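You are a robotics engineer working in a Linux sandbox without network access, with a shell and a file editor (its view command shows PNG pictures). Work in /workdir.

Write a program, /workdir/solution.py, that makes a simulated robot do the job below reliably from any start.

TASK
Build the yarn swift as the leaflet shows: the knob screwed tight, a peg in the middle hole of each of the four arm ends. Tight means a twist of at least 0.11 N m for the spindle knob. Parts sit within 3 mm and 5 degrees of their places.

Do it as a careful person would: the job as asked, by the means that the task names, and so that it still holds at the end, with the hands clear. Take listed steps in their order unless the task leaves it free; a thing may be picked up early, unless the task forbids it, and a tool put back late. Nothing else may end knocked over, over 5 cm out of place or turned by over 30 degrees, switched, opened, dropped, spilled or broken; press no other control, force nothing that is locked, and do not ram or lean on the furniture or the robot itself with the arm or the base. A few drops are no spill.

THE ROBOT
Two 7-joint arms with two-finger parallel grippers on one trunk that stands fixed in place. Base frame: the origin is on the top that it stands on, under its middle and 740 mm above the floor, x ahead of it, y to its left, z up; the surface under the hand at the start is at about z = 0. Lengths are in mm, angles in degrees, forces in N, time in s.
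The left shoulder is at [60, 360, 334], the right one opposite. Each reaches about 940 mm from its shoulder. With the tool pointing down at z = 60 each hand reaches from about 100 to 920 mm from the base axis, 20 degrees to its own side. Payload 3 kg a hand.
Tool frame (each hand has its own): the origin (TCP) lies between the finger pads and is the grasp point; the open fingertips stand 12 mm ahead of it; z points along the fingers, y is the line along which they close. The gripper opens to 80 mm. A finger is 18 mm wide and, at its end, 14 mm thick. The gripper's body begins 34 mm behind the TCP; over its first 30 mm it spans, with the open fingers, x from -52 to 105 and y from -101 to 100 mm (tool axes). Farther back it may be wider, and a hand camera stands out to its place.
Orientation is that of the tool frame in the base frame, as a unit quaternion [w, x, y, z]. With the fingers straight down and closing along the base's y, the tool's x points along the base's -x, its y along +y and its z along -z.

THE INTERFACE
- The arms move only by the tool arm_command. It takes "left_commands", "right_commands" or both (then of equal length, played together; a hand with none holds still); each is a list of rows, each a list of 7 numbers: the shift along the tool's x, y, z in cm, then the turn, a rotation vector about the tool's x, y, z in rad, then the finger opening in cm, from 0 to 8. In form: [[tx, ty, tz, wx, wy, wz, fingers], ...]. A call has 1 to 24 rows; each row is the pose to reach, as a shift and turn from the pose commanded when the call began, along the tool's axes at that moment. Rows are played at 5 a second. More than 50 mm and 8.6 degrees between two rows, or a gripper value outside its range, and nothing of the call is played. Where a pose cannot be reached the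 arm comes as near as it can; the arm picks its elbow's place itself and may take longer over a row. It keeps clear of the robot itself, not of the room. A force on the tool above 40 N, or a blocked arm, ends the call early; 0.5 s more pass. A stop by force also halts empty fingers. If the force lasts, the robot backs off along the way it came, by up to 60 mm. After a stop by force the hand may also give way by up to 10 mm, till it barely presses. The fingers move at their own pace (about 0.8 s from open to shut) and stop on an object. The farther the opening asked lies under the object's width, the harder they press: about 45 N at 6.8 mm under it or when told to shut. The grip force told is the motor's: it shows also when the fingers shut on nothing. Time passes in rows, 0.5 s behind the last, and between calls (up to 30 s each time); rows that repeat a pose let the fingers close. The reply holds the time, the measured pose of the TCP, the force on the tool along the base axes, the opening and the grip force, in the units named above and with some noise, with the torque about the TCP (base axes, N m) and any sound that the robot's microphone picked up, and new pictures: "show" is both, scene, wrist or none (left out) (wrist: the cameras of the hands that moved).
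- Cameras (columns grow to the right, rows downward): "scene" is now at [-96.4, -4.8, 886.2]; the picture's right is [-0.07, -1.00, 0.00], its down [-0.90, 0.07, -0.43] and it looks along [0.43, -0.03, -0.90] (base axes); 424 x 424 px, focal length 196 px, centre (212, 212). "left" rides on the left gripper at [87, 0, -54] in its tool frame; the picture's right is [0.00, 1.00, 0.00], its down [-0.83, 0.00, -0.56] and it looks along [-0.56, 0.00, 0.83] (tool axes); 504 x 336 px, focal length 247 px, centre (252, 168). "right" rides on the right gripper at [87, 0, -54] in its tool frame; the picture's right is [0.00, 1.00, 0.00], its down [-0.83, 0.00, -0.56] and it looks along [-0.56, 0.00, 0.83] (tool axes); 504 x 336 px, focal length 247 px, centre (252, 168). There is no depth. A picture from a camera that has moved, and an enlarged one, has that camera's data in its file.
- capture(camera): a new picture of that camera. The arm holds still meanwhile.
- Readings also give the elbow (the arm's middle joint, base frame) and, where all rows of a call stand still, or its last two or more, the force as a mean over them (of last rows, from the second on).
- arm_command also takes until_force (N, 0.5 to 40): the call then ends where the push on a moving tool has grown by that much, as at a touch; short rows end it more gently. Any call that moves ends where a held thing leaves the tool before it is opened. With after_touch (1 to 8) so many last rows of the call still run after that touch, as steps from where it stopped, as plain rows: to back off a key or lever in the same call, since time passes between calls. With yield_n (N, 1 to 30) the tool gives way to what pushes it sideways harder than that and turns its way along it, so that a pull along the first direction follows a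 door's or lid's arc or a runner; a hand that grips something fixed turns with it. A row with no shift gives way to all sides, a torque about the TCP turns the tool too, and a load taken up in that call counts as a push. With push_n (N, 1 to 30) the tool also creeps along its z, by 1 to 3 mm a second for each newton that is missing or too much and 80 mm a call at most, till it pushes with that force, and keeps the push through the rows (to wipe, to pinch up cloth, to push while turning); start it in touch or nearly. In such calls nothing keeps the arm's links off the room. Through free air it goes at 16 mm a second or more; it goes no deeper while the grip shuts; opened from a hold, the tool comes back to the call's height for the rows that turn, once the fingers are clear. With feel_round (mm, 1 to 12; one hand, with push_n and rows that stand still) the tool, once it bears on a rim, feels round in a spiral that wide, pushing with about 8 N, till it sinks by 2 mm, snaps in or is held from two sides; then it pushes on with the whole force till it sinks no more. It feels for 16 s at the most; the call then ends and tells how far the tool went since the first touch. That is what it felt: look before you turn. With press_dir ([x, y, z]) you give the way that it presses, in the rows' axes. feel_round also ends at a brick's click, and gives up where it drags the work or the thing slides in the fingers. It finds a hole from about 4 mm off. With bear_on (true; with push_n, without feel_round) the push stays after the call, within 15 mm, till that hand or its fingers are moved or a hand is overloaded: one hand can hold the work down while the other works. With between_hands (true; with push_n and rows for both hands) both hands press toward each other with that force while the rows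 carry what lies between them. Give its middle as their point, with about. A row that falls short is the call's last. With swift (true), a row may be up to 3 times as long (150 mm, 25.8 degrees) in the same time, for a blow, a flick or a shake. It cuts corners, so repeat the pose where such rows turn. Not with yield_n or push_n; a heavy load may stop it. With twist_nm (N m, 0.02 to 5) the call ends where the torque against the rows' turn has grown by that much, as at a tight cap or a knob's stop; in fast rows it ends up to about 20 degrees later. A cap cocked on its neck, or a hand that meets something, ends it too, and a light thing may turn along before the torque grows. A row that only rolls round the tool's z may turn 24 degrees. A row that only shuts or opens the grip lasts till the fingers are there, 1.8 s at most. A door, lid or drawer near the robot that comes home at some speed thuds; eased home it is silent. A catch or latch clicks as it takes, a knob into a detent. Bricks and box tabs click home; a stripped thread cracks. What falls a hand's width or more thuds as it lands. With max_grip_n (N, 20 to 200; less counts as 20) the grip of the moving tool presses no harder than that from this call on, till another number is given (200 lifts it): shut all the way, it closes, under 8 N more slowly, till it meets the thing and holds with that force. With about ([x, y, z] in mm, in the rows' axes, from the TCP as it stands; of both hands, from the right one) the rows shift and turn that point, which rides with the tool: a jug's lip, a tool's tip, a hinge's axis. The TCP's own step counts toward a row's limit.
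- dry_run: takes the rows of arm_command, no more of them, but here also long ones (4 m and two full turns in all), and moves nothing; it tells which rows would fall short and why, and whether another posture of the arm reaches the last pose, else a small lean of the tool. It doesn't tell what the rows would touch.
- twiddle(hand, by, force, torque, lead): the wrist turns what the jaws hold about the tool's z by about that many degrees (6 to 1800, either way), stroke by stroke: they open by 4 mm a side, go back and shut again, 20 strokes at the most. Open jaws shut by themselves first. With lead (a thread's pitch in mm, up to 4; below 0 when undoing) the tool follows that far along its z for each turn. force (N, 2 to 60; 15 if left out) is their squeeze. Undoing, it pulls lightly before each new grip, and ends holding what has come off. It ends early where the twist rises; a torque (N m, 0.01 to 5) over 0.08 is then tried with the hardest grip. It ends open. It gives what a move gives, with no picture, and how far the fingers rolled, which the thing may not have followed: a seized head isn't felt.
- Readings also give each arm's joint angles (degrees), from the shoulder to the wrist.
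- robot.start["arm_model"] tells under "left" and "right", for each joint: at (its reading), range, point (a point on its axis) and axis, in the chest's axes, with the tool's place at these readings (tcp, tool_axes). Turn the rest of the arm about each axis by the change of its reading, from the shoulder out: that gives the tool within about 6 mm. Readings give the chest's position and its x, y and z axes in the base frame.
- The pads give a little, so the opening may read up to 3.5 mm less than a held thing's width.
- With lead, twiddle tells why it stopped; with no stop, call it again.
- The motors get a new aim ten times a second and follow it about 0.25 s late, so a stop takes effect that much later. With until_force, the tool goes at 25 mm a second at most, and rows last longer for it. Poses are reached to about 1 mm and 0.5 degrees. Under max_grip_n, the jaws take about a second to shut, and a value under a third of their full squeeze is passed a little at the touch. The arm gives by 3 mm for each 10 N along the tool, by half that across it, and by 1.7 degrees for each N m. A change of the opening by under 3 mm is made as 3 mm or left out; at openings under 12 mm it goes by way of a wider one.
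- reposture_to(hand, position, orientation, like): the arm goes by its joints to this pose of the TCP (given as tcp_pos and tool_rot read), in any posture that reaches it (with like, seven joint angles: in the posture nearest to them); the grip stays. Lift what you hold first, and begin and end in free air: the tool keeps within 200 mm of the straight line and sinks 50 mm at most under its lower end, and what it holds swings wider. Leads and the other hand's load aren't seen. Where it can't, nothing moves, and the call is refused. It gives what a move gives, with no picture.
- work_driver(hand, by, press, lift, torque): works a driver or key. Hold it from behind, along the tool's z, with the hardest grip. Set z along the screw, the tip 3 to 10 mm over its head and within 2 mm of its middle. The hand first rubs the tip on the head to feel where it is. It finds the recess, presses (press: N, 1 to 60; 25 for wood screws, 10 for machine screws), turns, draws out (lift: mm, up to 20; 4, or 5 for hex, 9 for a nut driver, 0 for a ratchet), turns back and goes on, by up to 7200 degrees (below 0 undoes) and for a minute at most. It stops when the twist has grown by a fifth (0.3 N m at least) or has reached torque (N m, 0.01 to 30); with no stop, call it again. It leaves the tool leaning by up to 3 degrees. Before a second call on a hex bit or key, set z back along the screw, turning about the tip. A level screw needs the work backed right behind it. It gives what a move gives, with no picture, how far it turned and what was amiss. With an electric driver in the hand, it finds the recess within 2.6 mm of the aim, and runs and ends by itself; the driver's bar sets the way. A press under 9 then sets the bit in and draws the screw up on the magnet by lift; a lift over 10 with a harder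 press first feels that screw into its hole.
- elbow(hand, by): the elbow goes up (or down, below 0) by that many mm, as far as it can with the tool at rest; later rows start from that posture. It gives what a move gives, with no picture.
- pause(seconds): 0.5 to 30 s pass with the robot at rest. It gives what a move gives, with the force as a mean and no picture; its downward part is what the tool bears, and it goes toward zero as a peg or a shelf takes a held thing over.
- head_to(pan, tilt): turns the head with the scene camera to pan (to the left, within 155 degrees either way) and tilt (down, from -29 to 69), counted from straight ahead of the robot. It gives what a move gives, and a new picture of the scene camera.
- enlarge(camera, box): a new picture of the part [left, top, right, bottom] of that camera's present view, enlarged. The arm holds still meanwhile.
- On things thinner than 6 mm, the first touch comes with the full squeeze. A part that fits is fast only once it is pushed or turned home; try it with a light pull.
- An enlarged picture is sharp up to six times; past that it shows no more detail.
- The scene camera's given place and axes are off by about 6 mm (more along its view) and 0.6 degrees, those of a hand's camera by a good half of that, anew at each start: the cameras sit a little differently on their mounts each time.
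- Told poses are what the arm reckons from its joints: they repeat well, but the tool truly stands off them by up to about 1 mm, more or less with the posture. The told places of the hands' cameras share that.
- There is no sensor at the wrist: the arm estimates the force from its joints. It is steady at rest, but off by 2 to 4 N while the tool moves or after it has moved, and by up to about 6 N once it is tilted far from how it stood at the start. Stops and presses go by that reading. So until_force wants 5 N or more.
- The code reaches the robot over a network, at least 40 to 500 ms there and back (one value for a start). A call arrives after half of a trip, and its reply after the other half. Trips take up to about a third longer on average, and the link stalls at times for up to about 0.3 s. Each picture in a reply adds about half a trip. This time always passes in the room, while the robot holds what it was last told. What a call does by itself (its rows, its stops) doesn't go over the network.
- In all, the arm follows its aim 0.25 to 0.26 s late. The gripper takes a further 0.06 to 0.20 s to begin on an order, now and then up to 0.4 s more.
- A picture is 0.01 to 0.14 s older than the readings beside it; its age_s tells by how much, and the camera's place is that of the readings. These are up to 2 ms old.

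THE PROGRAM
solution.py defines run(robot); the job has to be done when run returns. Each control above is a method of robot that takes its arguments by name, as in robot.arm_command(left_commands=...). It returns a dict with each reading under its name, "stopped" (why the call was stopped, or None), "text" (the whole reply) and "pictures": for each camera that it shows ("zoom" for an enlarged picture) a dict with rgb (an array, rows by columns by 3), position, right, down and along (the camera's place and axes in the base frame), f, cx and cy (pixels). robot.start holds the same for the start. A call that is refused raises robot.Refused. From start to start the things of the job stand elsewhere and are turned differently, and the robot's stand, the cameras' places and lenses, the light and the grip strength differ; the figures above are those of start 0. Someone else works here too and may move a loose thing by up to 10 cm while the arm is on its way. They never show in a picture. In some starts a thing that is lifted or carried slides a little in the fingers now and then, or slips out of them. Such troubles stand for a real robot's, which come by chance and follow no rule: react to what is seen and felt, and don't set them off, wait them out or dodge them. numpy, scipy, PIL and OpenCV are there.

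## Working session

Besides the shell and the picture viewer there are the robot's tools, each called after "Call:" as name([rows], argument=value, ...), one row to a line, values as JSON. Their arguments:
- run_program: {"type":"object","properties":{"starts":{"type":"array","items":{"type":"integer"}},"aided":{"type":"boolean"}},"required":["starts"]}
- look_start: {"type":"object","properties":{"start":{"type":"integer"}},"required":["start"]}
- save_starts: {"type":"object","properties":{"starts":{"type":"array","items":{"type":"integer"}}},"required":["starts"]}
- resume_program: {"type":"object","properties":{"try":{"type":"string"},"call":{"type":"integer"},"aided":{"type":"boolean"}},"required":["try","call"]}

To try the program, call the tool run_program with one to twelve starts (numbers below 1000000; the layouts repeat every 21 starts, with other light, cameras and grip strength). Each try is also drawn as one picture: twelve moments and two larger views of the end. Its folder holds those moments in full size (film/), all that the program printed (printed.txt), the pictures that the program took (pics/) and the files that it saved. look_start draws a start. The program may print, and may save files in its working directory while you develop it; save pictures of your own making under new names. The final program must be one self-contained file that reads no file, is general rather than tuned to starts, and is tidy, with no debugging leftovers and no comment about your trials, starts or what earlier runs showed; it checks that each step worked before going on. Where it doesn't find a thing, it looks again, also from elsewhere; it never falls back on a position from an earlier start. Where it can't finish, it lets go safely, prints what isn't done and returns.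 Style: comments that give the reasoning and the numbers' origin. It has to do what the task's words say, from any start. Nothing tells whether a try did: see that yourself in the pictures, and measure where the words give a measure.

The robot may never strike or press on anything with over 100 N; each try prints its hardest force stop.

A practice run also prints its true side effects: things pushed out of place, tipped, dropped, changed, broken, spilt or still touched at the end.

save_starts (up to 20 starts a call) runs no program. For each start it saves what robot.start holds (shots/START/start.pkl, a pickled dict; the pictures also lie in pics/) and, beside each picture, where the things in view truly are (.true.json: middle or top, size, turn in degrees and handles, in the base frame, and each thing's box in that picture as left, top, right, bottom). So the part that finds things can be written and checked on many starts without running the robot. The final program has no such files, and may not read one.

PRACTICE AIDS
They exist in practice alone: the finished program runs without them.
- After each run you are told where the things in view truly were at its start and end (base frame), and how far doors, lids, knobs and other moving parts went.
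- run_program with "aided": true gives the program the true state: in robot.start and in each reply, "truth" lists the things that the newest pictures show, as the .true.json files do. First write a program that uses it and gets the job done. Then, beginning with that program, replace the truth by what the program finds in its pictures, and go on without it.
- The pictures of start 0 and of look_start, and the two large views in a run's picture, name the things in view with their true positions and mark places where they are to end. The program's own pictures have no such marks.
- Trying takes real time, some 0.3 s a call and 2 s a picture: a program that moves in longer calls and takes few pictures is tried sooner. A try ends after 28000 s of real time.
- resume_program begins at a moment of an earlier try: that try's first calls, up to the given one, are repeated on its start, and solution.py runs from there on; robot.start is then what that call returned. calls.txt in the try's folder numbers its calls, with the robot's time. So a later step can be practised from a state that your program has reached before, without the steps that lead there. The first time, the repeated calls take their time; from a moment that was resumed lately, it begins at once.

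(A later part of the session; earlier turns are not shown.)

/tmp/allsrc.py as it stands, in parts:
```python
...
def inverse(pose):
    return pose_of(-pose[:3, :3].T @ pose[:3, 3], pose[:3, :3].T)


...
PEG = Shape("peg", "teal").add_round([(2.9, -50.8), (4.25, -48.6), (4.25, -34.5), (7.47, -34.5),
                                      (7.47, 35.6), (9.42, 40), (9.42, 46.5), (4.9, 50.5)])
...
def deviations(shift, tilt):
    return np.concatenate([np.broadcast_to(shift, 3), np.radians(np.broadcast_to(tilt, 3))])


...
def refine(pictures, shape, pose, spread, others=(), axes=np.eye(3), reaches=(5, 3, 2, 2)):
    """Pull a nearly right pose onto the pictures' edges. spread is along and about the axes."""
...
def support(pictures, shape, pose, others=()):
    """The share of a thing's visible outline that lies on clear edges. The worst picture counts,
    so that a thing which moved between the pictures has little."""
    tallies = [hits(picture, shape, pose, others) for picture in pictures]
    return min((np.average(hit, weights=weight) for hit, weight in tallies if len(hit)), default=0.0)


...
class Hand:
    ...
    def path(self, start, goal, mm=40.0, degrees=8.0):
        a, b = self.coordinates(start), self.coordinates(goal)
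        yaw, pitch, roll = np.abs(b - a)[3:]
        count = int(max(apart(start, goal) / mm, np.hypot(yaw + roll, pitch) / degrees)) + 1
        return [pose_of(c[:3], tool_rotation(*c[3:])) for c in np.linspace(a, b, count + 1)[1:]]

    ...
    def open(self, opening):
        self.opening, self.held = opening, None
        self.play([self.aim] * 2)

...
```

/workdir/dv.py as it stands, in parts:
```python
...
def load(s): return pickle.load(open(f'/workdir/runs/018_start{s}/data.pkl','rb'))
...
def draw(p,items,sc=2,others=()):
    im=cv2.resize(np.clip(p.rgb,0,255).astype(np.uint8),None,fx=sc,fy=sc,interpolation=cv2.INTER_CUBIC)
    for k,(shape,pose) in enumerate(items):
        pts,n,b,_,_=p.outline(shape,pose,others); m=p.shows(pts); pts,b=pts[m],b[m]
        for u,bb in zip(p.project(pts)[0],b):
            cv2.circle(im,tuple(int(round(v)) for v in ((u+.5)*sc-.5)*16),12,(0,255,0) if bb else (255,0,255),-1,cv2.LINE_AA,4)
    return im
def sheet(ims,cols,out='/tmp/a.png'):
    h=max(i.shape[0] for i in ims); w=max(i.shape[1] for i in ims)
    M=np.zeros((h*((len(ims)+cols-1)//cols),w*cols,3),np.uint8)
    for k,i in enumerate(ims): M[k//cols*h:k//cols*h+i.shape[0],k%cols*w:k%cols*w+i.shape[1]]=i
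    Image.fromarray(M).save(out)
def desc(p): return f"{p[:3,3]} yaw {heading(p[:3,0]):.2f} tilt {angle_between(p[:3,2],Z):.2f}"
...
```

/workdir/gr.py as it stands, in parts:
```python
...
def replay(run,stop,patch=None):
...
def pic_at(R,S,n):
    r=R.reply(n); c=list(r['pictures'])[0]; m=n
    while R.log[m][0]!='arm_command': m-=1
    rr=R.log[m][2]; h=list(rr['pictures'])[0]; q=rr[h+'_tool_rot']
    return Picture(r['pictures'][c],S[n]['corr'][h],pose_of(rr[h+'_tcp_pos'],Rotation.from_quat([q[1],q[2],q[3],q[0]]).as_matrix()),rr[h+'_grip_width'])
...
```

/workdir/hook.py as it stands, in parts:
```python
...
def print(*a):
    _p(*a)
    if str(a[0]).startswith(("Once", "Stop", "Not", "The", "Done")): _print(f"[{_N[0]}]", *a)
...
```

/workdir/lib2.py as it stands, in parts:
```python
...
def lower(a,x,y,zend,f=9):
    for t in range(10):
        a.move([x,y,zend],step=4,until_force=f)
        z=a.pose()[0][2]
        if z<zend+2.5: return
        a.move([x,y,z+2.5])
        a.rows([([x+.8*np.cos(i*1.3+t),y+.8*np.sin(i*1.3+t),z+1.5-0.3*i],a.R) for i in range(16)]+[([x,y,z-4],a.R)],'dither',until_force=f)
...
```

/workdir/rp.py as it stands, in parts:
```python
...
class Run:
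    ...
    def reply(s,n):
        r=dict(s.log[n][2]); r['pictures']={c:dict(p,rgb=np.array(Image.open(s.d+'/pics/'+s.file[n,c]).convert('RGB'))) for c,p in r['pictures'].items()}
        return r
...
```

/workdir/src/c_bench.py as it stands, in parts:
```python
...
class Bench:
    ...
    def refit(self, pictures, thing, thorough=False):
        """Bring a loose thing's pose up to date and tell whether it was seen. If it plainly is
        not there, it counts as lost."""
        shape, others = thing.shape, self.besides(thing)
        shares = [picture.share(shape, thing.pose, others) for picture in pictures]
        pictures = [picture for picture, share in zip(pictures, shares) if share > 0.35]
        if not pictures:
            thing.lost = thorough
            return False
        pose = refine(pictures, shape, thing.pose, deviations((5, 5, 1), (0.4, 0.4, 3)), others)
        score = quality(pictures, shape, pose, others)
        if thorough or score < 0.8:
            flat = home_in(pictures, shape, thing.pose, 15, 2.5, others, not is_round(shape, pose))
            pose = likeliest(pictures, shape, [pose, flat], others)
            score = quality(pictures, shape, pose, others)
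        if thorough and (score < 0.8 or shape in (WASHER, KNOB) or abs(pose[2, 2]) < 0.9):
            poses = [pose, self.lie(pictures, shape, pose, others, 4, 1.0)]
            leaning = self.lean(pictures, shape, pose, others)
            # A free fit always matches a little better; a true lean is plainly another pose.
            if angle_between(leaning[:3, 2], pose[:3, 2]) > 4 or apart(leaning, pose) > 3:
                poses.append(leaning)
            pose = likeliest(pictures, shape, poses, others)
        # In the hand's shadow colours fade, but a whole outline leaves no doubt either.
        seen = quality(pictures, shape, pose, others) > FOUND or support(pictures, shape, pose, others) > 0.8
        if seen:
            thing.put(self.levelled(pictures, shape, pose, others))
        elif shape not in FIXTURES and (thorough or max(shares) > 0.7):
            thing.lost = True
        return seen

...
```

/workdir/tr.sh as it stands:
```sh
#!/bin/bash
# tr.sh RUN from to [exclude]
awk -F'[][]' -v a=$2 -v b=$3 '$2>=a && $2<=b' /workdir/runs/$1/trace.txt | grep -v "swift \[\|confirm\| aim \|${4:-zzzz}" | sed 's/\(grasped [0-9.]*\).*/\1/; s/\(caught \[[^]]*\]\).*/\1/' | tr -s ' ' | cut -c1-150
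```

Call:
run_program(starts=[32,53,74,95,116,137])

```text
start 32: the program ran to its end; ended at 1529 s after 892 calls; force stops 0; side effects: none; picture: runs/045_start32/film.png
truly, at the start (base frame, mm): cross foot middle [410.0, -315.0, 22.0], turned 90.0 degrees; swift spacer middle [515.0, -230.0, 31.0], turned 90.0 degrees; swift arm middle [565.0, -313.0, 20.0], turned 89.0 degrees; nylon washer middle [515.0, -310.0, 15.0], turned 90.0 degrees; swift arm middle [620.0, 216.0, 20.0], turned 90.0 degrees; nylon washer middle [358.0, 169.0, 12.0], turned 159.0 degrees; yarn peg middle [415.0, 170.0, 66.0], turned 90.0 degrees; yarn peg middle [415.0, 228.0, 66.0], turned 90.0 degrees; yarn peg middle [415.0, 286.0, 66.0], turned 90.0 degrees; yarn peg middle [415.0, 344.0, 66.0], turned 90.0 degrees; spindle knob middle [515.0, 280.0, 22.0], turned 90.0 degrees; swift foot with spindle middle [515.0, -20.0, 67.0], turned 90.0 degrees; grey project board middle [515.0, -20.0, 16.0], turned 90.0 degrees; orange t-shirt middle [339.0, 569.0, 31.0], its own corners (two of the hem, then the upper outer ends) [[327.0, 601.0, 9.0], [320.0, 575.0, 1.0], [252.0, 511.0, 1.0], [438.0, 596.0, 2.0]], the middle of its top edge [355.0, 525.0, 2.0], 22% lying open
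truly, at the end (base frame, mm): cross foot middle [516.0, -20.0, 22.0], turned -180.0 degrees; swift spacer middle [517.0, -20.0, 53.0], turned 29.0 degrees; swift arm middle [516.0, -20.0, 90.0], turned 136.0 degrees; nylon washer middle [516.0, -20.0, 103.0], turned 149.0 degrees; swift arm middle [516.0, -20.0, 90.0], turned 45.0 degrees; yarn peg middle [406.0, -130.0, 133.0], turned 73.0 degrees; yarn peg middle [627.0, -128.0, 133.0], turned 46.0 degrees; yarn peg middle [625.0, 89.0, 133.0], turned 15.0 degrees; yarn peg middle [405.0, 87.0, 133.0], turned 46.0 degrees; spindle knob middle [516.0, -20.0, 119.0], turned 53.0 degrees; orange t-shirt middle [339.0, 569.0, 31.0], its own corners (two of the hem, then the upper outer ends) [[327.0, 601.0, 9.0], [320.0, 575.0, 1.0], [252.0, 511.0, 1.0], [438.0, 596.0, 2.0]], the middle of its top edge [355.0, 525.0, 2.0], 22% lying open
[271] Once more: the washer could not be taken as it lay.
[646] The knob holds against 0.36 N m.
[738] Once more: the peg could not be taken as it lay.
[892] The swift is built.
calls 892 cpu 95

start 53: the program ran to its end; ended at 1238 s after 709 calls; force stops 0; side effects: none; picture: runs/045_start53/film.png
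truly, at the start (base frame, mm): cross foot middle [410.0, -315.0, 22.0], turned 90.0 degrees; swift spacer middle [515.0, -230.0, 31.0], turned 90.0 degrees; swift arm middle [565.0, -313.0, 20.0], turned 89.0 degrees; nylon washer middle [515.0, -310.0, 15.0], turned 90.0 degrees; swift arm middle [620.0, 216.0, 20.0], turned 90.0 degrees; nylon washer middle [358.0, 169.0, 12.0], turned 159.0 degrees; yarn peg middle [415.0, 170.0, 66.0], turned 90.0 degrees; yarn peg middle [415.0, 228.0, 66.0], turned 90.0 degrees; yarn peg middle [415.0, 286.0, 66.0], turned 90.0 degrees; yarn peg middle [415.0, 344.0, 66.0], turned 90.0 degrees; spindle knob middle [515.0, 280.0, 22.0], turned 90.0 degrees; swift foot with spindle middle [515.0, -20.0, 67.0], turned 90.0 degrees; grey project board middle [515.0, -20.0, 16.0], turned 90.0 degrees; yarn swift leaflet middle [187.0, -16.0, 133.0], turned 81.0 degrees
truly, at the end (base frame, mm): cross foot middle [515.0, -20.0, 22.0], turned -179.0 degrees; swift spacer middle [515.0, -20.0, 53.0], turned -179.0 degrees; swift arm middle [515.0, -20.0, 90.0], turned 136.0 degrees; nylon washer middle [516.0, -20.0, 103.0], turned 151.0 degrees; swift arm middle [516.0, -20.0, 90.0], turned 46.0 degrees; yarn peg middle [628.0, -127.0, 133.0], turned 46.0 degrees; yarn peg middle [408.0, -131.0, 133.0], turned 16.0 degrees; yarn peg middle [624.0, 91.0, 133.0], turned 16.0 degrees; yarn peg middle [403.0, 87.0, 133.0], turned 46.0 degrees; spindle knob middle [515.0, -20.0, 119.0], turned 53.0 degrees; orange t-shirt middle [339.0, 569.0, 31.0], its own corners (two of the hem, then the upper outer ends) [[327.0, 601.0, 9.0], [320.0, 575.0, 1.0], [252.0, 511.0, 1.0], [438.0, 596.0, 2.0]], the middle of its top edge [355.0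, 525.0, 2.0], 22% lying open
[513] The knob holds against 0.37 N m.
[709] The swift is built.
calls 709 cpu 53

start 74: the program ran to its end; ended at 1347 s after 858 calls; force stops 0; side effects: none; picture: runs/045_start74/film.png
truly, at the start (base frame, mm): cross foot middle [410.0, -315.0, 22.0], turned 90.0 degrees; swift spacer middle [515.0, -230.0, 31.0], turned 90.0 degrees; swift arm middle [565.0, -313.0, 20.0], turned 89.0 degrees; nylon washer middle [515.0, -310.0, 15.0], turned 90.0 degrees; swift arm middle [620.0, 216.0, 20.0], turned 90.0 degrees; nylon washer middle [358.0, 169.0, 12.0], turned 159.0 degrees; yarn peg middle [415.0, 170.0, 66.0], turned 90.0 degrees; yarn peg middle [415.0, 228.0, 66.0], turned 90.0 degrees; yarn peg middle [415.0, 286.0, 66.0], turned 90.0 degrees; yarn peg middle [415.0, 344.0, 66.0], turned 90.0 degrees; spindle knob middle [515.0, 280.0, 22.0], turned 90.0 degrees; swift foot with spindle middle [515.0, -20.0, 67.0], turned 90.0 degrees; grey project board middle [515.0, -20.0, 16.0], turned 90.0 degrees; orange t-shirt middle [339.0, 569.0, 31.0], its own corners (two of the hem, then the upper outer ends) [[327.0, 601.0, 9.0], [320.0, 575.0, 1.0], [252.0, 511.0, 1.0], [438.0, 596.0, 2.0]], the middle of its top edge [355.0, 525.0, 2.0], 22% lying open
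truly, at the end (base frame, mm): cross foot middle [516.0, -20.0, 22.0], turned -180.0 degrees; swift spacer middle [516.0, -20.0, 53.0], turned -179.0 degrees; swift arm middle [516.0, -21.0, 90.0], turned 137.0 degrees; nylon washer middle [516.0, -21.0, 103.0], turned 150.0 degrees; swift arm middle [516.0, -21.0, 90.0], turned 46.0 degrees; yarn peg middle [629.0, -127.0, 133.0], turned 46.0 degrees; yarn peg middle [408.0, -132.0, 133.0], turned 15.0 degrees; yarn peg middle [624.0, 90.0, 133.0], turned 46.0 degrees; yarn peg middle [403.0, 85.0, 133.0], turned 45.0 degrees; spindle knob middle [516.0, -21.0, 119.0], turned 54.0 degrees; orange t-shirt middle [339.0, 569.0, 31.0], its own corners (two of the hem, then the upper outer ends) [[327.0, 601.0, 9.0], [320.0, 575.0, 1.0], [252.0, 511.0, 1.0], [438.0, 596.0, 2.0]], the middle of its top edge [355.0, 525.0, 2.0], 22% lying open
[383] Once more: the knob has moved.
[639] The knob holds against 0.54 N m.
[858] The swift is built.
calls 858 cpu 86

start 95: the program ran to its end; ended at 4074 s after 2453 calls; force stops 0; side effects: swift peg0 on the floor; picture: runs/045_start95/film.png
truly, at the start (base frame, mm): cross foot middle [410.0, -315.0, 22.0], turned 90.0 degrees; swift spacer middle [515.0, -230.0, 31.0], turned 90.0 degrees; swift arm middle [565.0, -313.0, 20.0], turned 89.0 degrees; nylon washer middle [515.0, -310.0, 15.0], turned 90.0 degrees; swift arm middle [620.0, 216.0, 20.0], turned 90.0 degrees; nylon washer middle [358.0, 169.0, 12.0], turned 159.0 degrees; yarn peg middle [415.0, 170.0, 66.0], turned 90.0 degrees; yarn peg middle [415.0, 228.0, 66.0], turned 90.0 degrees; yarn peg middle [415.0, 286.0, 66.0], turned 90.0 degrees; yarn peg middle [415.0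, 344.0, 66.0], turned 90.0 degrees; spindle knob middle [515.0, 280.0, 22.0], turned 90.0 degrees; swift foot with spindle middle [515.0, -20.0, 67.0], turned 90.0 degrees; grey project board middle [515.0, -20.0, 16.0], turned 90.0 degrees
truly, at the end (base frame, mm): cross foot middle [515.0, -20.0, 22.0], turned 180.0 degrees; swift arm middle [515.0, -21.0, 90.0], turned 135.0 degrees; swift arm middle [515.0, -20.0, 90.0], turned 44.0 degrees; yarn peg middle [404.0, -129.0, 133.0], turned 73.0 degrees; yarn peg middle [624.0, -131.0, 133.0], turned 45.0 degrees; yarn peg middle [626.0, 88.0, 133.0], turned -15.0 degrees; spindle knob middle [515.0, -20.0, 119.0], turned 60.0 degrees; orange t-shirt middle [339.0, 569.0, 31.0], its own corners (two of the hem, then the upper outer ends) [[327.0, 601.0, 9.0], [320.0, 575.0, 1.0], [252.0, 511.0, 1.0], [438.0, 596.0, 2.0]], the middle of its top edge [355.0, 525.0, 2.0], 22% lying open
[292] Once more: the washer could not be taken as it lay.
[676] The knob holds against 0.37 N m.
[759] Once more: the peg could not be taken as it lay.
[780] Once more: the peg has moved.
[829] Once more: the peg does not sit in its place.
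[1018] Once more: the peg slipped out of the fingers.
[1284] Once more: no peg is to be found.
[1345] Once more: no peg is to be found.
[1406] Once more: no peg is to be found.
[1467] Once more: no peg is to be found.
[1529] Once more: no peg is to be found.
[1591] Once more: no peg is to be found.
[1652] Once more: no peg is to be found.
[1713] Once more: no peg is to be found.
[1775] Once more: no peg is to be found.
[1836] Once more: no peg is to be found.
[1897] Once more: no peg is to be found.
[1958] Once more: no peg is to be found.
[2021] Once more: no peg is to be found.
[2082] Once more: no peg is to be found.
[2143] Once more: no peg is to be found.
[2205] Once more: no peg is to be found.
[2266] Once more: no peg is to be found.
[2328] Once more: no peg is to be found.
[2389] Once more: no peg is to be found.
[2451] Once more: no peg is to be found.
[2451] Stopped: a step has failed twenty times.
[2453] Not done: an arm end has no peg.
calls 2453 cpu 502

start 116: the program ran to its end; ended at 1278 s after 865 calls; force stops 0; side effects: none; picture: runs/045_start116/film.png
truly, at the start (base frame, mm): cross foot middle [410.0, -315.0, 22.0], turned 90.0 degrees; swift spacer middle [515.0, -230.0, 31.0], turned 90.0 degrees; swift arm middle [565.0, -313.0, 20.0], turned 89.0 degrees; nylon washer middle [515.0, -310.0, 15.0], turned 90.0 degrees; swift arm middle [620.0, 216.0, 20.0], turned 90.0 degrees; nylon washer middle [358.0, 169.0, 12.0], turned 159.0 degrees; yarn peg middle [415.0, 170.0, 66.0], turned 90.0 degrees; yarn peg middle [415.0, 228.0, 66.0], turned 90.0 degrees; yarn peg middle [415.0, 286.0, 66.0], turned 90.0 degrees; yarn peg middle [415.0, 344.0, 66.0], turned 90.0 degrees; spindle knob middle [515.0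, 280.0, 22.0], turned 90.0 degrees; swift foot with spindle middle [515.0, -20.0, 67.0], turned 90.0 degrees; grey project board middle [515.0, -20.0, 16.0], turned 90.0 degrees; orange t-shirt middle [339.0, 569.0, 31.0], its own corners (two of the hem, then the upper outer ends) [[327.0, 601.0, 9.0], [320.0, 575.0, 1.0], [252.0, 511.0, 1.0], [438.0, 596.0, 2.0]], the middle of its top edge [355.0, 525.0, 2.0], 22% lying open
truly, at the end (base frame, mm): cross foot middle [515.0, -20.0, 22.0], turned -180.0 degrees; swift spacer middle [515.0, -20.0, 53.0], turned -180.0 degrees; swift arm middle [516.0, -20.0, 90.0], turned 136.0 degrees; swift arm middle [515.0, -20.0, 90.0], turned 45.0 degrees; nylon washer middle [516.0, -20.0, 103.0], turned 117.0 degrees; yarn peg middle [625.0, 90.0, 133.0], turned 7.0 degrees; yarn peg middle [626.0, -128.0, 133.0], turned 46.0 degrees; yarn peg middle [406.0, -130.0, 133.0], turned 14.0 degrees; yarn peg middle [405.0, 89.0, 133.0], turned 45.0 degrees; spindle knob middle [516.0, -20.0, 119.0], turned 54.0 degrees; orange t-shirt middle [339.0, 569.0, 31.0], its own corners (two of the hem, then the upper outer ends) [[327.0, 601.0, 9.0], [320.0, 575.0, 1.0], [252.0, 511.0, 1.0], [438.0, 596.0, 2.0]], the middle of its top edge [355.0, 525.0, 2.0], 22% lying open
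[240] Once more: the washer could not be taken as it lay.
[594] The knob holds against 0.36 N m.
[671] Once more: the peg could not be taken as it lay.
[731] Once more: the peg has moved.
[865] The swift is built.
calls 865 cpu 90

start 137: the program ran to its end; ended at 1516 s after 852 calls; force stops 0; side effects: none; picture: runs/045_start137/film.png
truly, at the start (base frame, mm): cross foot middle [410.0, -315.0, 22.0], turned 90.0 degrees; swift spacer middle [515.0, -230.0, 31.0], turned 90.0 degrees; swift arm middle [565.0, -313.0, 20.0], turned 89.0 degrees; nylon washer middle [515.0, -310.0, 15.0], turned 90.0 degrees; swift arm middle [620.0, 216.0, 20.0], turned 90.0 degrees; nylon washer middle [358.0, 169.0, 12.0], turned 159.0 degrees; yarn peg middle [415.0, 170.0, 66.0], turned 90.0 degrees; yarn peg middle [415.0, 228.0, 66.0], turned 90.0 degrees; yarn peg middle [415.0, 286.0, 66.0], turned 90.0 degrees; yarn peg middle [415.0, 344.0, 66.0], turned 90.0 degrees; spindle knob middle [515.0, 280.0, 22.0], turned 90.0 degrees; swift foot with spindle middle [515.0, -20.0, 67.0], turned 90.0 degrees; grey project board middle [515.0, -20.0, 16.0], turned 90.0 degrees; yarn swift leaflet middle [187.0, -16.0, 133.0], turned 81.0 degrees; orange t-shirt middle [339.0, 569.0, 31.0], its own corners (two of the hem, then the upper outer ends) [[327.0, 601.0, 9.0], [320.0, 575.0, 1.0], [252.0, 511.0, 1.0], [438.0, 596.0, 2.0]], the middle of its top edge [355.0, 525.0, 2.0], 22% lying open
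truly, at the end (base frame, mm): cross foot middle [515.0, -19.0, 22.0], turned -179.0 degrees; swift spacer middle [515.0, -19.0, 53.0], turned -177.0 degrees; swift arm middle [515.0, -19.0, 90.0], turned 136.0 degrees; nylon washer middle [515.0, -20.0, 103.0], turned 180.0 degrees; swift arm middle [515.0, -19.0, 90.0], turned 45.0 degrees; yarn peg middle [627.0, -127.0, 133.0], turned 47.0 degrees; yarn peg middle [406.0, -130.0, 133.0], turned 16.0 degrees; yarn peg middle [624.0, 91.0, 133.0], turned 45.0 degrees; yarn peg middle [403.0, 88.0, 133.0], turned 47.0 degrees; spindle knob middle [515.0, -19.0, 119.0], turned 54.0 degrees; orange t-shirt middle [339.0, 569.0, 31.0], its own corners (two of the hem, then the upper outer ends) [[327.0, 601.0, 9.0], [320.0, 575.0, 1.0], [252.0, 511.0, 1.0], [438.0, 596.0, 2.0]], the middle of its top edge [355.0, 525.0, 2.0], 22% lying open
[242] Once more: the arm slipped out of the fingers.
[319] Once more: the arm slipped out of the fingers.
[662] The knob holds against 0.55 N m.
[852] The swift is built.
calls 852 cpu 88
```

```bash
cd /workdir && ./tr.sh 045_start95 170 300 "sits" && echo ... && ./tr.sh 045_start95 676 1290 "zzz"; for s in 32 53 74 116 137; do echo == $s; grep -E "examine washer|plan |put down" runs/045_start$s/trace.txt | sed -n 3,9p | tr -s ' ' | cut -c1-150; done
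```

```text
[174] plan? left cost 2.4 open 50 pick [510. 380. 27.1 15. 32. 0. ] place [ 514.9 -21.2 89.1 -105. 32. -0. ]
[176] plan? left cost 2.9 open 50 pick [510. 190. 26.8 -45. 24. -0. ] place [ 514.9 -21.2 88.8 -105. 24. -0. ]
[178] plan? right cost 2.2 open 50 pick [ 450. -220. 27.1 15. 32. 0. ] place [514.9 -21.2 89.1 75. 32. 0. ]
[186] examine peg [415.2 170.1 65.5] yaw 0.2 tilt 0.0 moved [-0.7 0.3 0. ] lost []
[188] plan left cost 17.5 open 27 pick [ 415.2 170.1 94.7 -209.8 -48. -0. ] place [ 390.8 -240. 19.5 -180. 42. 0. ]
[198] grasped 14.7
[202] in hand [-4.1 0.2 -3.7] [-0.1 -0.9 0. ] s 0.99
[207] put down peg [ 419. -240.4 26.8] yaw 89.9 tilt 90.0
[215] examine washer [357.8 168.7 11.8] yaw 19.6 tilt 27.0 moved [0.3 0.1 0.1] lost []
[217] plan? left cost 1.4 open 50 pick [510. 380. 27.1 15. 32. -0. ] place [ 514.9 -21.2 89.1 -105. 32. -0. ]
[219] plan? left cost 1.9 open 50 pick [530. 190. 26.8 -15. 24. -0. ] place [ 514.9 -21.2 88.8 -105. 24. -0. ]
[224] plan? right cost 3.1 open 50 pick [ 390. -330. 27.1 -45. 32. -0. ] place [514.9 -21.2 89.1 75. 32. 0. ]
[232] examine peg [415.1 228. 65.5] yaw 0.1 tilt 0.0 moved [-0.5 -0.7 -0. ] lost []
[236] plan right cost 16.7 open 27 pick [415.1 228. 94.7 150.1 -48. -0. ] place [ 420. -330.8 19.5 90. 42. -0. ]
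[245] grasped 14.7
[249] in hand [-0.4 0.2 -0.2] [-0.1 -2.6 0. ] s 0.81
[254] put down peg [ 419.8 -360. 27.5] yaw -0.3 tilt 89.9
[263] examine washer [357.9 168.7 12. ] yaw 21.8 tilt 27.0 moved [0.6 0.8 0.4] lost []
[265] plan? left cost 1.4 open 50 pick [510. 380. 27.1 15. 32. -0. ] place [ 514.9 -21.2 89.1 -105. 32. -0. ]
[267] plan? left cost 1.9 open 50 pick [510. 190. 26.8 -15. 24. -0. ] place [ 514.9 -21.2 88.8 -105. 24. -0. ]
[272] plan? right cost 3.0 open 50 pick [ 640. -250. 27.1 45. 32. -0. ] place [514.9 -21.2 89.1 75. 32. 0. ]
[274] plan left cost 5.1 open 50 pick [352.5 168.5 22.6 -6.5 21.5 -6.1] place [510. 380. 26.9 30. 48. 0. ]
[283] grasped 36.6
[287] in hand [ 0.6 0.3 -0.6] [-0. 0.9 -0.1] s 0.97
[292] put down washer [510.2 380.4 15.6] yaw 59.8 tilt 0.1
[292] Once more: the washer could not be taken as it lay.
...
[676] The knob holds against 0.37 N m.
[676] holds True at 2130 [0.3, 0.25, 0.3, 0.29, 0.28, 0.33, 0.26, 0.31, 0.27, 0.23, 0.33, 0.42, 0.34, 0.36]
[682] sits knob True [0.1 0.5 0.9] tilt 1.6 q 0.89
[694] carried [521. -16.7 22. ] yaw 82.6 tilt 0.0 -> [515.8 -20.7 22. ] yaw 89.8 tilt 0.0 goal [515.2 -19.9 22. ] yaw 90.0 tilt 0.0
[694] home [521. -16.7 22. ] yaw 82.6 tilt 0.0 -> [515.8 -20.7 22. ] yaw 89.8 tilt 0.0 of [515.2 -19.9 22. ] yaw 90.0 tilt 0.0
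[704] examine peg [ 419.3 -239.5 21.2] yaw 89.5 tilt 90.2 moved [ 0.4 -0.1 -0.7] lost []
[709] plan? left cost 19.1 open 27 pick [ 500. -234.6 25.4 -90. -10. -0. ] place [ 620.9 -130.8 158.9 -164.4 80. 0. ]
[711] plan? right cost 17.0 open 27 pick [ 500. -287.8 26.7 90. -26. -0. ] place [ 624.6 -122.2 161.3 105.6 64. 0. ]
[714] plan? right cost 18.3 open 27 pick [ 536.8 -240. 26.2 0. 18. 0. ] place [ 628.3 -135.6 160.3 105.6 -72. 0. ]
[719] plan? left cost 21.0 open 27 pick [ 513.2 -270. 26.2 0. -18. -0. ] place [ 628.2 -122.7 160.3 75.6 72. 0. ]
[721] plan? right cost 15.1 open 27 pick [ 500. -310.5 26.6 90. 50. 0. ] place [ 628.5 -136. 163. 105.6 -40. 0. ]
[723] plan? right cost 14.6 open 27 pick [ 500. -368.7 27. 90. -34. -0. ] place [ 624.5 -122. 162.2 105.6 56. 0. ]
[725] plan? right cost 13.7 open 27 pick [ 569.5 -320. 26.6 0. 50. 0. ] place [ 628.5 -136. 163. 105.6 -40. 0. ]
[727] plan? right cost 23.1 open 27 pick [ 580. -224.6 25.4 90. 10. -0. ] place [ 628.1 -134.8 158.9 105.6 -80. 0. ]
[729] plan? right cost 15.0 open 27 pick [ 580. -279.5 26.6 -90. 50. 0. ] place [ 628.5 -136. 163. 105.6 -40. 0. ]
[739] plan right cost 14.5 open 27 pick [ 448. -240. 27. -0.9 33.8 -0. ] place [ 500. -311.3 25.2 90. 34. -0. ]
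[750] grasped 13.6
[754] in hand [ 0.6 -0.3 1.8] [ 0.2 -1.3 -0.3] s 1.00
[759] put down peg [ 499.9 -339.9 21.4] yaw -179.9 tilt 90.1
[759] Once more: the peg could not be taken as it lay.
[767] examine peg [ 495.3 -339.8 20.4] yaw 179.5 tilt 90.0 moved [-4.6 0.1 -1. ] lost []
[769] plan right cost 13.3 open 27 pick [ 495. -368.5 27.1 89.3 -34. -0.2] place [ 624.7 -122.7 162.2 105.6 56. 0. ]
[780] Once more: the peg has moved.
[785] seek peg None
[791] survey lost: []
[797] examine peg [ 495.6 -339.2 19.5] yaw -0.1 tilt 90.0 moved [ 2.4 -0.1 1.1] lost []
[799] plan right cost 13.7 open 27 pick [ 495.5 -367.9 27. 89.9 -34. -0. ] place [ 623.8 -121.7 162.2 105.6 56. 0. ]
[811] grasped 13.9
[815] in hand [ 1.2 0.1 -2.8] [ 0.2 -0.2 0.3] s 1.00
[823] inserted entry 16 end 0.0 at 6.3 off [ 0.8 -0.4] caught []
[827] sits peg False [-0.4 0.3 -2. ] tilt 1.8 q 0.00
[829] seek peg None
[829] Once more: the peg does not sit in its place.
[833] seek peg None
[839] survey lost: ['peg']
[900] examine peg [415.4 285.9 65.5] yaw 0.3 tilt 0.0 moved [-0.9 3.5 0. ] lost ['peg']
[905] plan right cost 2.9 open 27 pick [415.4 285.9 92. 105.3 0. -0. ] place [ 624.2 -130.7 160. 59.7 -0. -0. ]
[917] grasped 15.0
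[921] in hand [ 1.2 -0.2 -1.5] [ 0.3 0.7 -0. ] s 0.99
[930] inserted entry 16 end 0.0 at -1.1 off [-0.1 0.4] caught []
[934] sits peg True [ 0.2 -0.3 -0.2] tilt 0.7 q 0.95
[934] home [515. -20.3 22. ] yaw 90.0 tilt 0.0 -> [515. -20.3 22. ] yaw 90.0 tilt 0.0 of [515.2 -19.9 22. ] yaw 90.0 tilt 0.0
[938] seek peg None
[945] survey lost: ['peg']
[1006] examine peg [ 420.7 -357.8 20.1] yaw -3.0 tilt 88.8 moved [-0.2 0.6 -1.3] lost ['peg']
[1008] plan right cost 15.5 open 27 pick [ 421.1 -328.6 27. 89. 40.8 0.2] place [ 409.4 -133.5 162.8 134.5 -48. 0. ]
[1017] grasped 14.2
[1018] Once more: the peg slipped out of the fingers.
[1024] seek peg None
[1030] survey lost: ['peg']
[1089] examine peg [ 420.5 -359.6 19.5] yaw 179.1 tilt 90.0 moved [-1.3 -2.2 0. ] lost ['peg']
[1091] plan right cost 16.0 open 27 pick [ 420.9 -330.4 26.9 89.1 42. -0. ] place [ 410.3 -134.6 162.7 134.5 -48. 0. ]
[1100] grasped 14.2
[1104] in hand [ 1.1 0. -1.9] [ 0.3 -2.2 -0.2] s 1.00
[1116] inserted entry 16 end 0.0 at 0.4 off [0.1 0.1] caught []
[1120] sits peg True [-0.4 -0.3 0. ] tilt 0.5 q 0.97
[1120] home [515.5 -20.1 22. ] yaw 89.9 tilt 0.0 -> [515.5 -20.1 22. ] yaw 89.9 tilt 0.0 of [515.2 -19.9 22. ] yaw 90.0 tilt 0.0
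[1124] seek peg None
[1130] survey lost: ['peg']
[1186] examine peg [415.2 343.9 65.5] yaw -0.3 tilt 0.0 moved [-2.2 5.5 0. ] lost ['peg']
[1188] plan left cost 2.6 open 27 pick [415.2 343.9 94. -0.3 16. -0. ] place [ 625.7 87.3 162. -105.6 16. -0. ]
[1199] grasped 15.0
[1203] in hand [ 1. -0.4 -0.9] [-0.1 -0.1 -0. ] s 0.96
[1219] inserted entry 16 end 0.0 at 0.1 off [ 0.2 -0.4] caught ['19']
[1223] sits peg True [ 0.2 0.2 -0.2] tilt 0.4 q 0.98
[1223] home [515.5 -20.8 22. ] yaw 89.8 tilt 0.0 -> [515.5 -20.8 22. ] yaw 89.8 tilt 0.0 of [515.2 -19.9 22. ] yaw 90.0 tilt 0.0
[1227] seek peg None
[1233] survey lost: ['peg']
[1284] Once more: no peg is to be found.
[1288] seek peg None
== 32
[202] examine washer [357.1 168.8 11.1] yaw -0.3 tilt 28.4 moved [-5.7 -3.9 5.6] lost []
[209] plan left cost 17.5 open 27 pick [ 414.7 170.2 94.7 -210.4 -48. 0. ] place [ 390.8 -239.9 19.5 -180.1 42. -0. ]
[231] put down peg [ 420.3 -239.1 28. ] yaw 90.1 tilt 90.0
[239] examine washer [357.3 168.9 11.1] yaw -3.5 tilt 28.3 moved [ 0.2 -0.3 0. ] lost []
[250] plan right cost 47.9 open 50 pick [348.2 169.4 19.6 176.6 4.3 0.2] place [508. 193.5 26.8 119.9 -24. -0. ]
[271] put down washer [510.2 190. 15.2] yaw -60.3 tilt 0.1
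[281] examine washer [511.2 190.5 15. ] yaw -60.4 tilt 0.0 moved [ 1. 0.5 -0.2] lost []
== 53
[174] examine washer [357.7 168.3 11.3] yaw -1.5 tilt 26.9 moved [ 6.2 -6. 7.3] lost []
[176] plan left cost 52.2 open 50 pick [ 356. 167.2 23. -196. 9.9 7.3] place [ 516.3 -17.2 88.2 -105. -16. 0. ]
[224] plan right cost 5.8 open 40 pick [ 566.3 -258.6 29. 89. 34. 0. ] place [476.8 17.9 99. 134.9 34. -0. ]
[266] plan left cost 5.6 open 40 pick [620.1 161.1 29. -90. 34. -0. ] place [ 477.3 -60.2 99. -134.9 34. 0. ]
[310] examine washer [ 515.2 -310.2 15. ] yaw -0.0 tilt 0.0 moved [ 0.1 -0.2 0. ] lost []
[312] plan right cost 1.2 open 50 pick [ 515.2 -310.2 27.1 15. 32. 0. ] place [515.4 -21.2 115.1 75.1 32. -0. ]
[353] plan left cost 0.8 open 45 pick [515. 279.9 29.5 -36.2 16. 0. ] place [515.5 -21.3 134. -71.8 16. 0. ]
== 74
[162] examine washer [357.8 168.6 11.8] yaw 26.2 tilt 28.8 moved [ 3.2 -18.6 5.3] lost []
[164] plan left cost 39.6 open 50 pick [ 355.6 167.1 23.4 -201.1 10.8 10.6] place [ 518.4 -16.2 88.2 -135. -16. 0. ]
[231] plan right cost 5.2 open 40 pick [ 565.9 -280.3 29. 88.9 34. 0. ] place [493.2 4.4 99. 134.8 34. 0. ]
[281] plan left cost 5.6 open 40 pick [620.2 161.3 29. -90.1 34. -0. ] place [ 476.8 -58.5 99. -134.7 34. 0. ]
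[326] examine washer [ 515.1 -309.6 15. ] yaw -0.1 tilt 0.0 moved [-0. -0.2 0. ] lost []
[328] plan right cost 1.2 open 50 pick [ 515.1 -309.6 27.1 14.9 32. 0. ] place [515.4 -19.4 115.1 74.8 32. -0. ]
[372] plan left cost 0.8 open 45 pick [515. 280.4 29.5 -37.2 16. 0. ] place [515.3 -19.2 134. -71.9 16. 0. ]
== 116
[174] examine washer [357.5 169. 11.4] yaw 0.7 tilt 26.3 moved [ 4. -14.8 3.7] lost []
[181] plan left cost 17.5 open 27 pick [ 415.1 170.2 94.7 -210.2 -48. -0. ] place [ 390.8 -239.9 19.5 -180.1 42. 0. ]
[200] put down peg [ 419.9 -240.1 28. ] yaw 89.1 tilt 89.5
[208] examine washer [357.7 169.1 11.4] yaw -0.4 tilt 26.4 moved [0.3 0. 0.3] lost []
[219] plan left cost 28.2 open 50 pick [ 352.3 168.8 22.3 -179.5 -5.6 1.5] place [ 510. 380. 27.1 -120.1 -32. -0. ]
[240] put down washer [509.4 380.7 18.4] yaw 59.9 tilt 0.1
[249] examine washer [ 515. -309.8 15. ] yaw -0.0 tilt 0.0 moved [-0. 0.3 0. ] lost []
== 137
[180] examine washer [358.3 168.1 11.7] yaw -0.5 tilt 27.3 moved [ 1. -1.2 1.9] lost []
[182] plan left cost 49.1 open 50 pick [ 357. 166.8 24. -195.9 18. 8.5] place [ 519.4 -17.5 88.6 -134.8 -8. -0. ]
[234] plan right cost 5.2 open 40 pick [ 565.5 -281.8 29. 89. 34. 0. ] place [494.9 2.3 99. 135.1 34. 0. ]
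[260] plan right cost 5.8 open 40 pick [ 564.9 -258.5 29. 89.8 34. 0. ] place [478.1 18.1 99. 135.3 34. 0. ]
[307] plan left cost 5.0 open 40 pick [621. 183.7 28.2 -90. 18. -0. ] place [ 494.9 -44.1 98.2 -133.8 18. -0. ]
[337] plan left cost 5.9 open 40 pick [620.7 160.9 28.7 -89.9 26. -0. ] place [ 479.5 -60.2 98.7 -134. 26. -0. ]
[388] examine washer [ 515.2 -311.2 15. ] yaw 0.3 tilt 0.0 moved [ 0.2 -0.4 0. ] lost []
```

```bash
cd /workdir && cat t22.py; python3 t22.py 045_start95 1005 1020 | cut -c1-260
```

```text
from dv import *
from rp import Run
R=Run(sys.argv[1])
for n in range(int(sys.argv[2]),int(sys.argv[3])):
    name,k,r=R.log[n]
    h='left' if 'left_commands' in k or k.get('hand')=='left' else 'right'
    if name in('arm_command','elbow'):
        q=r[h+'_tool_rot']; P=pose_of(r[h+'_tcp_pos'],Rotation.from_quat([q[1],q[2],q[3],q[0]]).as_matrix())
        print(n,h[0],len(k.get(h+'_commands',[])),np.round(P[:3,3],1),np.round(tool_angles(P),1),r[h+'_torque'][2],'F',r[h+'_contact_force'],'w',r[h+'_grip_width'],r['stopped'] or '',list(r['pictures']), 'SOUND' if 'sound' in r['text'].lower() else '')
    else: print(n,name,list(r['pictures']))
1005 r 3 [ 456.6 -338.6  127.5] [28.5 34.  -0.1] 0.14 F [0.2, -1.5, 0.3] w 79.5  [] 
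1006 r 1 [ 456.5 -338.6  127.7] [28.6 34.  -0. ] 0.15 F [0.1, -1.6, 0.4] w 79.5  ['right'] 
1007 dry_run []
1008 dry_run []
1009 r 3 [ 456.7 -338.2  183. ] [28.4 34.   0. ] -0.01 F [-0.1, -1.0, 1.2] w 79.5  [] 
1010 r 8 [ 420.  -328.1  182.9] [89.4 41.2 -0.3] -0.11 F [0.4, -0.5, 1.3] w 26.7  [] 
1011 r 6 [ 422.2 -328.    72.2] [88.8 40.8  0.2] -0.08 F [-0.6, -1.2, 1.6] w 26.7  [] 
1012 r 1 [ 421.8 -328.3   71.4] [88.8 40.7  0.2] 0.0 F [-0.6, -1.8, 1.1] w 26.7  ['right'] 
1013 r 1 [ 421.1 -329.2   66.6] [88.7 40.7  0.1] -0.04 F [0.2, -2.3, 2.3] w 26.7  [] 
1014 r 1 [ 421.1 -329.2   66.8] [88.8 40.7  0.2] -0.02 F [0.2, -2.3, 2.2] w 26.7  [] 
1015 r 1 [ 421.9 -328.4   27.7] [88.8 40.7  0.2] -0.22 F [0.6, -3.1, 1.0] w 26.7  [] 
1016 r 1 [ 421.8 -328.5   27.6] [88.8 40.7  0.2] -0.21 F [0.6, -3.1, 1.0] w 26.7  ['right'] 
1017 r 2 [ 421.8 -328.5   27.7] [88.8 40.7  0.2] -0.27 F [0.7, -3.0, 1.2] w 14.2  [] 
1018 r 19 [ 420.7 -328.9  148.5] [88.9 40.7  0.2] -0.36 F [1.1, -1.5, 0.1] w 0.0 stopped in row 9 (right hand): the held thing left the tool; the commanded pose is now the measured one [] 
1019 r 2 [ 420.6 -329.   148.4] [88.9 40.7  0.2] -0.37 F [0.8, -1.6, 0.1] w 12.0  [] 
```

```bash
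cd /workdir && python3 t22.py 045_start95 811 830 | cut -c1-200; python3 - <<'P'
from dv import *
from rp import Run
R=Run('045_start95')
ims=[]
for n in range(808,830):
    r=R.reply(n)
    if 'thud' in r['text'].lower() or 'heard' in r['text'].lower(): print(n,[l for l in r['text'].split('\n') if 'thud' in l.lower() or 'heard' in l.lower()])
    for c,p in r['pictures'].items():
        im=cv2.resize(np.uint8(p['rgb']),(504,336)); cv2.putText(im,f'{n} {c}',(3,14),0,.5,(255,0,0)); ims.append(im)
sheet(ims,3)
P
```

```text
811 r 2 [ 494.2 -367.2   26.8] [ 89.2 -33.9  -0.3] 0.45 F [1.3, 1.5, 1.0] w 13.9  [] 
812 r 19 [ 495.8 -366.6  284.3] [ 89.2 -33.9  -0.3] 0.21 F [1.9, 1.3, -0.8] w 13.9  [] 
813 r 16 [ 620.2 -107.2  283.5] [106.   56.3  -0.5] -0.38 F [0.9, -2.5, -0.9] w 13.9  [] 
814 r 7 [ 620.4 -108.1  191.9] [105.8  55.7  -0.2] -0.34 F [0.8, -0.3, 1.9] w 13.9  [] 
815 r 1 [ 620.4 -108.3  192. ] [105.8  55.7  -0.4] -0.34 F [0.9, -0.5, 1.9] w 13.9  ['right'] 
816 enlarge ['zoom']
817 r 1 [ 624.5 -123.4  179.9] [105.9  55.6  -0.3] -0.27 F [-0.5, -0.2, 0.8] w 13.9  [] 
818 r 2 [ 625.3 -123.9  176.8] [106.2  56.7  -1.5] -0.12 F [0.1, -1.8, 1.6] w 13.9  [] 
819 r 2 [ 625.1 -123.4  174.3] [106.2  56.7  -1.5] -0.23 F [-0.1, -0.4, 2.4] w 13.9  [] 
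820 r 2 [ 625.2 -123.4  171.9] [106.2  56.7  -1.5] -0.19 F [-0.4, -0.4, 1.8] w 13.9  [] 
821 r 2 [ 625.3 -123.8  169.2] [106.2  56.7  -1.5] -0.16 F [1.0, -2.1, 1.7] w 13.9  [] 
822 r 2 [ 625.6 -123.8  167.4] [106.3  56.7  -1.3] -0.19 F [1.5, -3.0, 2.9] w 13.9  [] 
823 r 2 [ 625.5 -123.7  166.5] [106.3  56.8  -1.4] -0.06 F [0.7, -2.7, 5.2] w 13.9  [] 
824 r 2 [ 625.2 -123.2  164.4] [106.3  56.8  -1.4] -0.2 F [0.0, -1.1, 0.6] w 26.9  [] 
825 r 6 [ 625.2 -123.   271.2] [106.2  56.7  -1.5] -0.41 F [0.5, -0.4, -0.2] w 26.9  [] 
826 r 13 [ 589.9 -149.4  269.5] [30.1  0.2 -0.1] -0.16 F [1.2, -0.2, 1.3] w 79.8  [] 
827 r 1 [ 589.9 -149.3  269.5] [30.3  0.2 -0.1] -0.05 F [0.4, -0.8, 2.1] w 79.8  ['right'] 
828 r 8 [ 624.3 -188.7  302. ] [90.4  0.  -0. ] -0.03 F [-0.2, 1.5, 0.1] w 79.8  [] 
829 r 1 [ 624.2 -188.5  301.9] [90.2  0.2 -0. ] -0.02 F [-0.2, 1.5, 0.1] w 79.8  ['right'] 
825 ['heard: thud']
```

View /tmp/a.png

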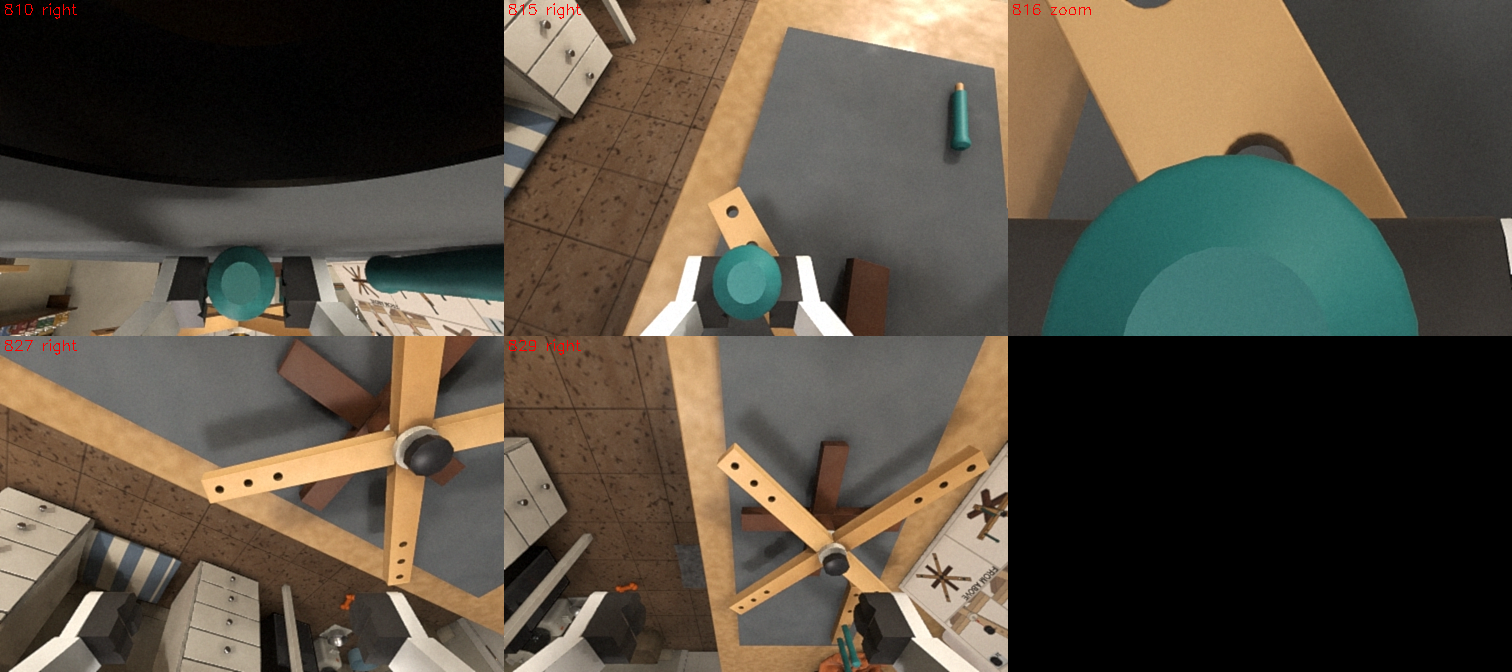

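```bash
cd /workdir && cat > t74.py <<'P'
from gr import *
run='045_start95'; S={}
def patch(n,ns,b):
    if n>=760: S[n]=dict(things=[(t.pose,t.lost,t.carrier is not None) for t in b.bench.things],board=b.bench.board,clutter=b.bench.clutter,corr={h.side:h.correction for h in b.hands},held={h.side:b.bench.things.index(h.held) for h in b.hands if h.held})
f=f'runs/{run}/snap830.pkl'
if os.path.exists(f): S=pickle.load(open(f,'rb'))
else: replay(run,830,patch); pickle.dump(S,open(f,'wb'))
R=Run(run); k=S[815]['held']['right']; ims=[]
for n in range(792,817):
    r=R.log[n][2]
    if r['pictures']:
        p=pic_at(R,S,n); P=S[n]['things'][k][0]
        fit=refine([p],PEG,P,deviations(8,3),reaches=(10,6,4,3))
        print(n,desc(P),'s',round(support([p],PEG,P),2),'free fit',(inverse(P)@fit)[:3,3],round(support([p],PEG,fit),2),'eye',p.eye)
        im=cv2.resize(draw(p,[(PEG,P)],2),(756,504)); cv2.putText(im,str(n),(3,14),0,.5,(255,0,0)); ims.append(im)
sheet(ims,2)
P
time python3 t74.py
```

```text
793 [ 493.12 -339.12   18.39] yaw -1.46 tilt 88.81 s 0.43 free fit [2.11 1.63 0.7 ] 0.96 eye [ 396.27 -390.52  174.25]
797 [ 495.56 -339.18   19.5 ] yaw -0.14 tilt 90.00 s 0.86 free fit [-0.17  3.19  0.53] 0.95 eye [ 489.75 -337.65  208.27]
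803 [ 495.11 -338.     19.5 ] yaw -0.86 tilt 90.00 s 0.88 free fit [ 0.02 -0.    1.07] 0.92 eye [ 491.63 -461.4    62.24]
810 [ 495.11 -338.     19.5 ] yaw -0.86 tilt 90.00 s 0.19 free fit [1.1  1.4  2.16] 0.98 eye [ 490.6  -461.18   17.24]
815 [ 622.21 -113.48  165.28] yaw 15.74 tilt 0.63 s 1.0 free fit [ 0.45  0.52 -0.01] 1.0 eye [ 621.03 -118.6   286.06]
816 [ 622.21 -113.48  165.28] yaw 15.74 tilt 0.63 s 1.0 free fit [-0.03  0.08  0.31] 1.0 eye [ 621.03 -118.6   286.06]
real	1m37.241s
user	1m59.931s
sys	0m0.540s
```

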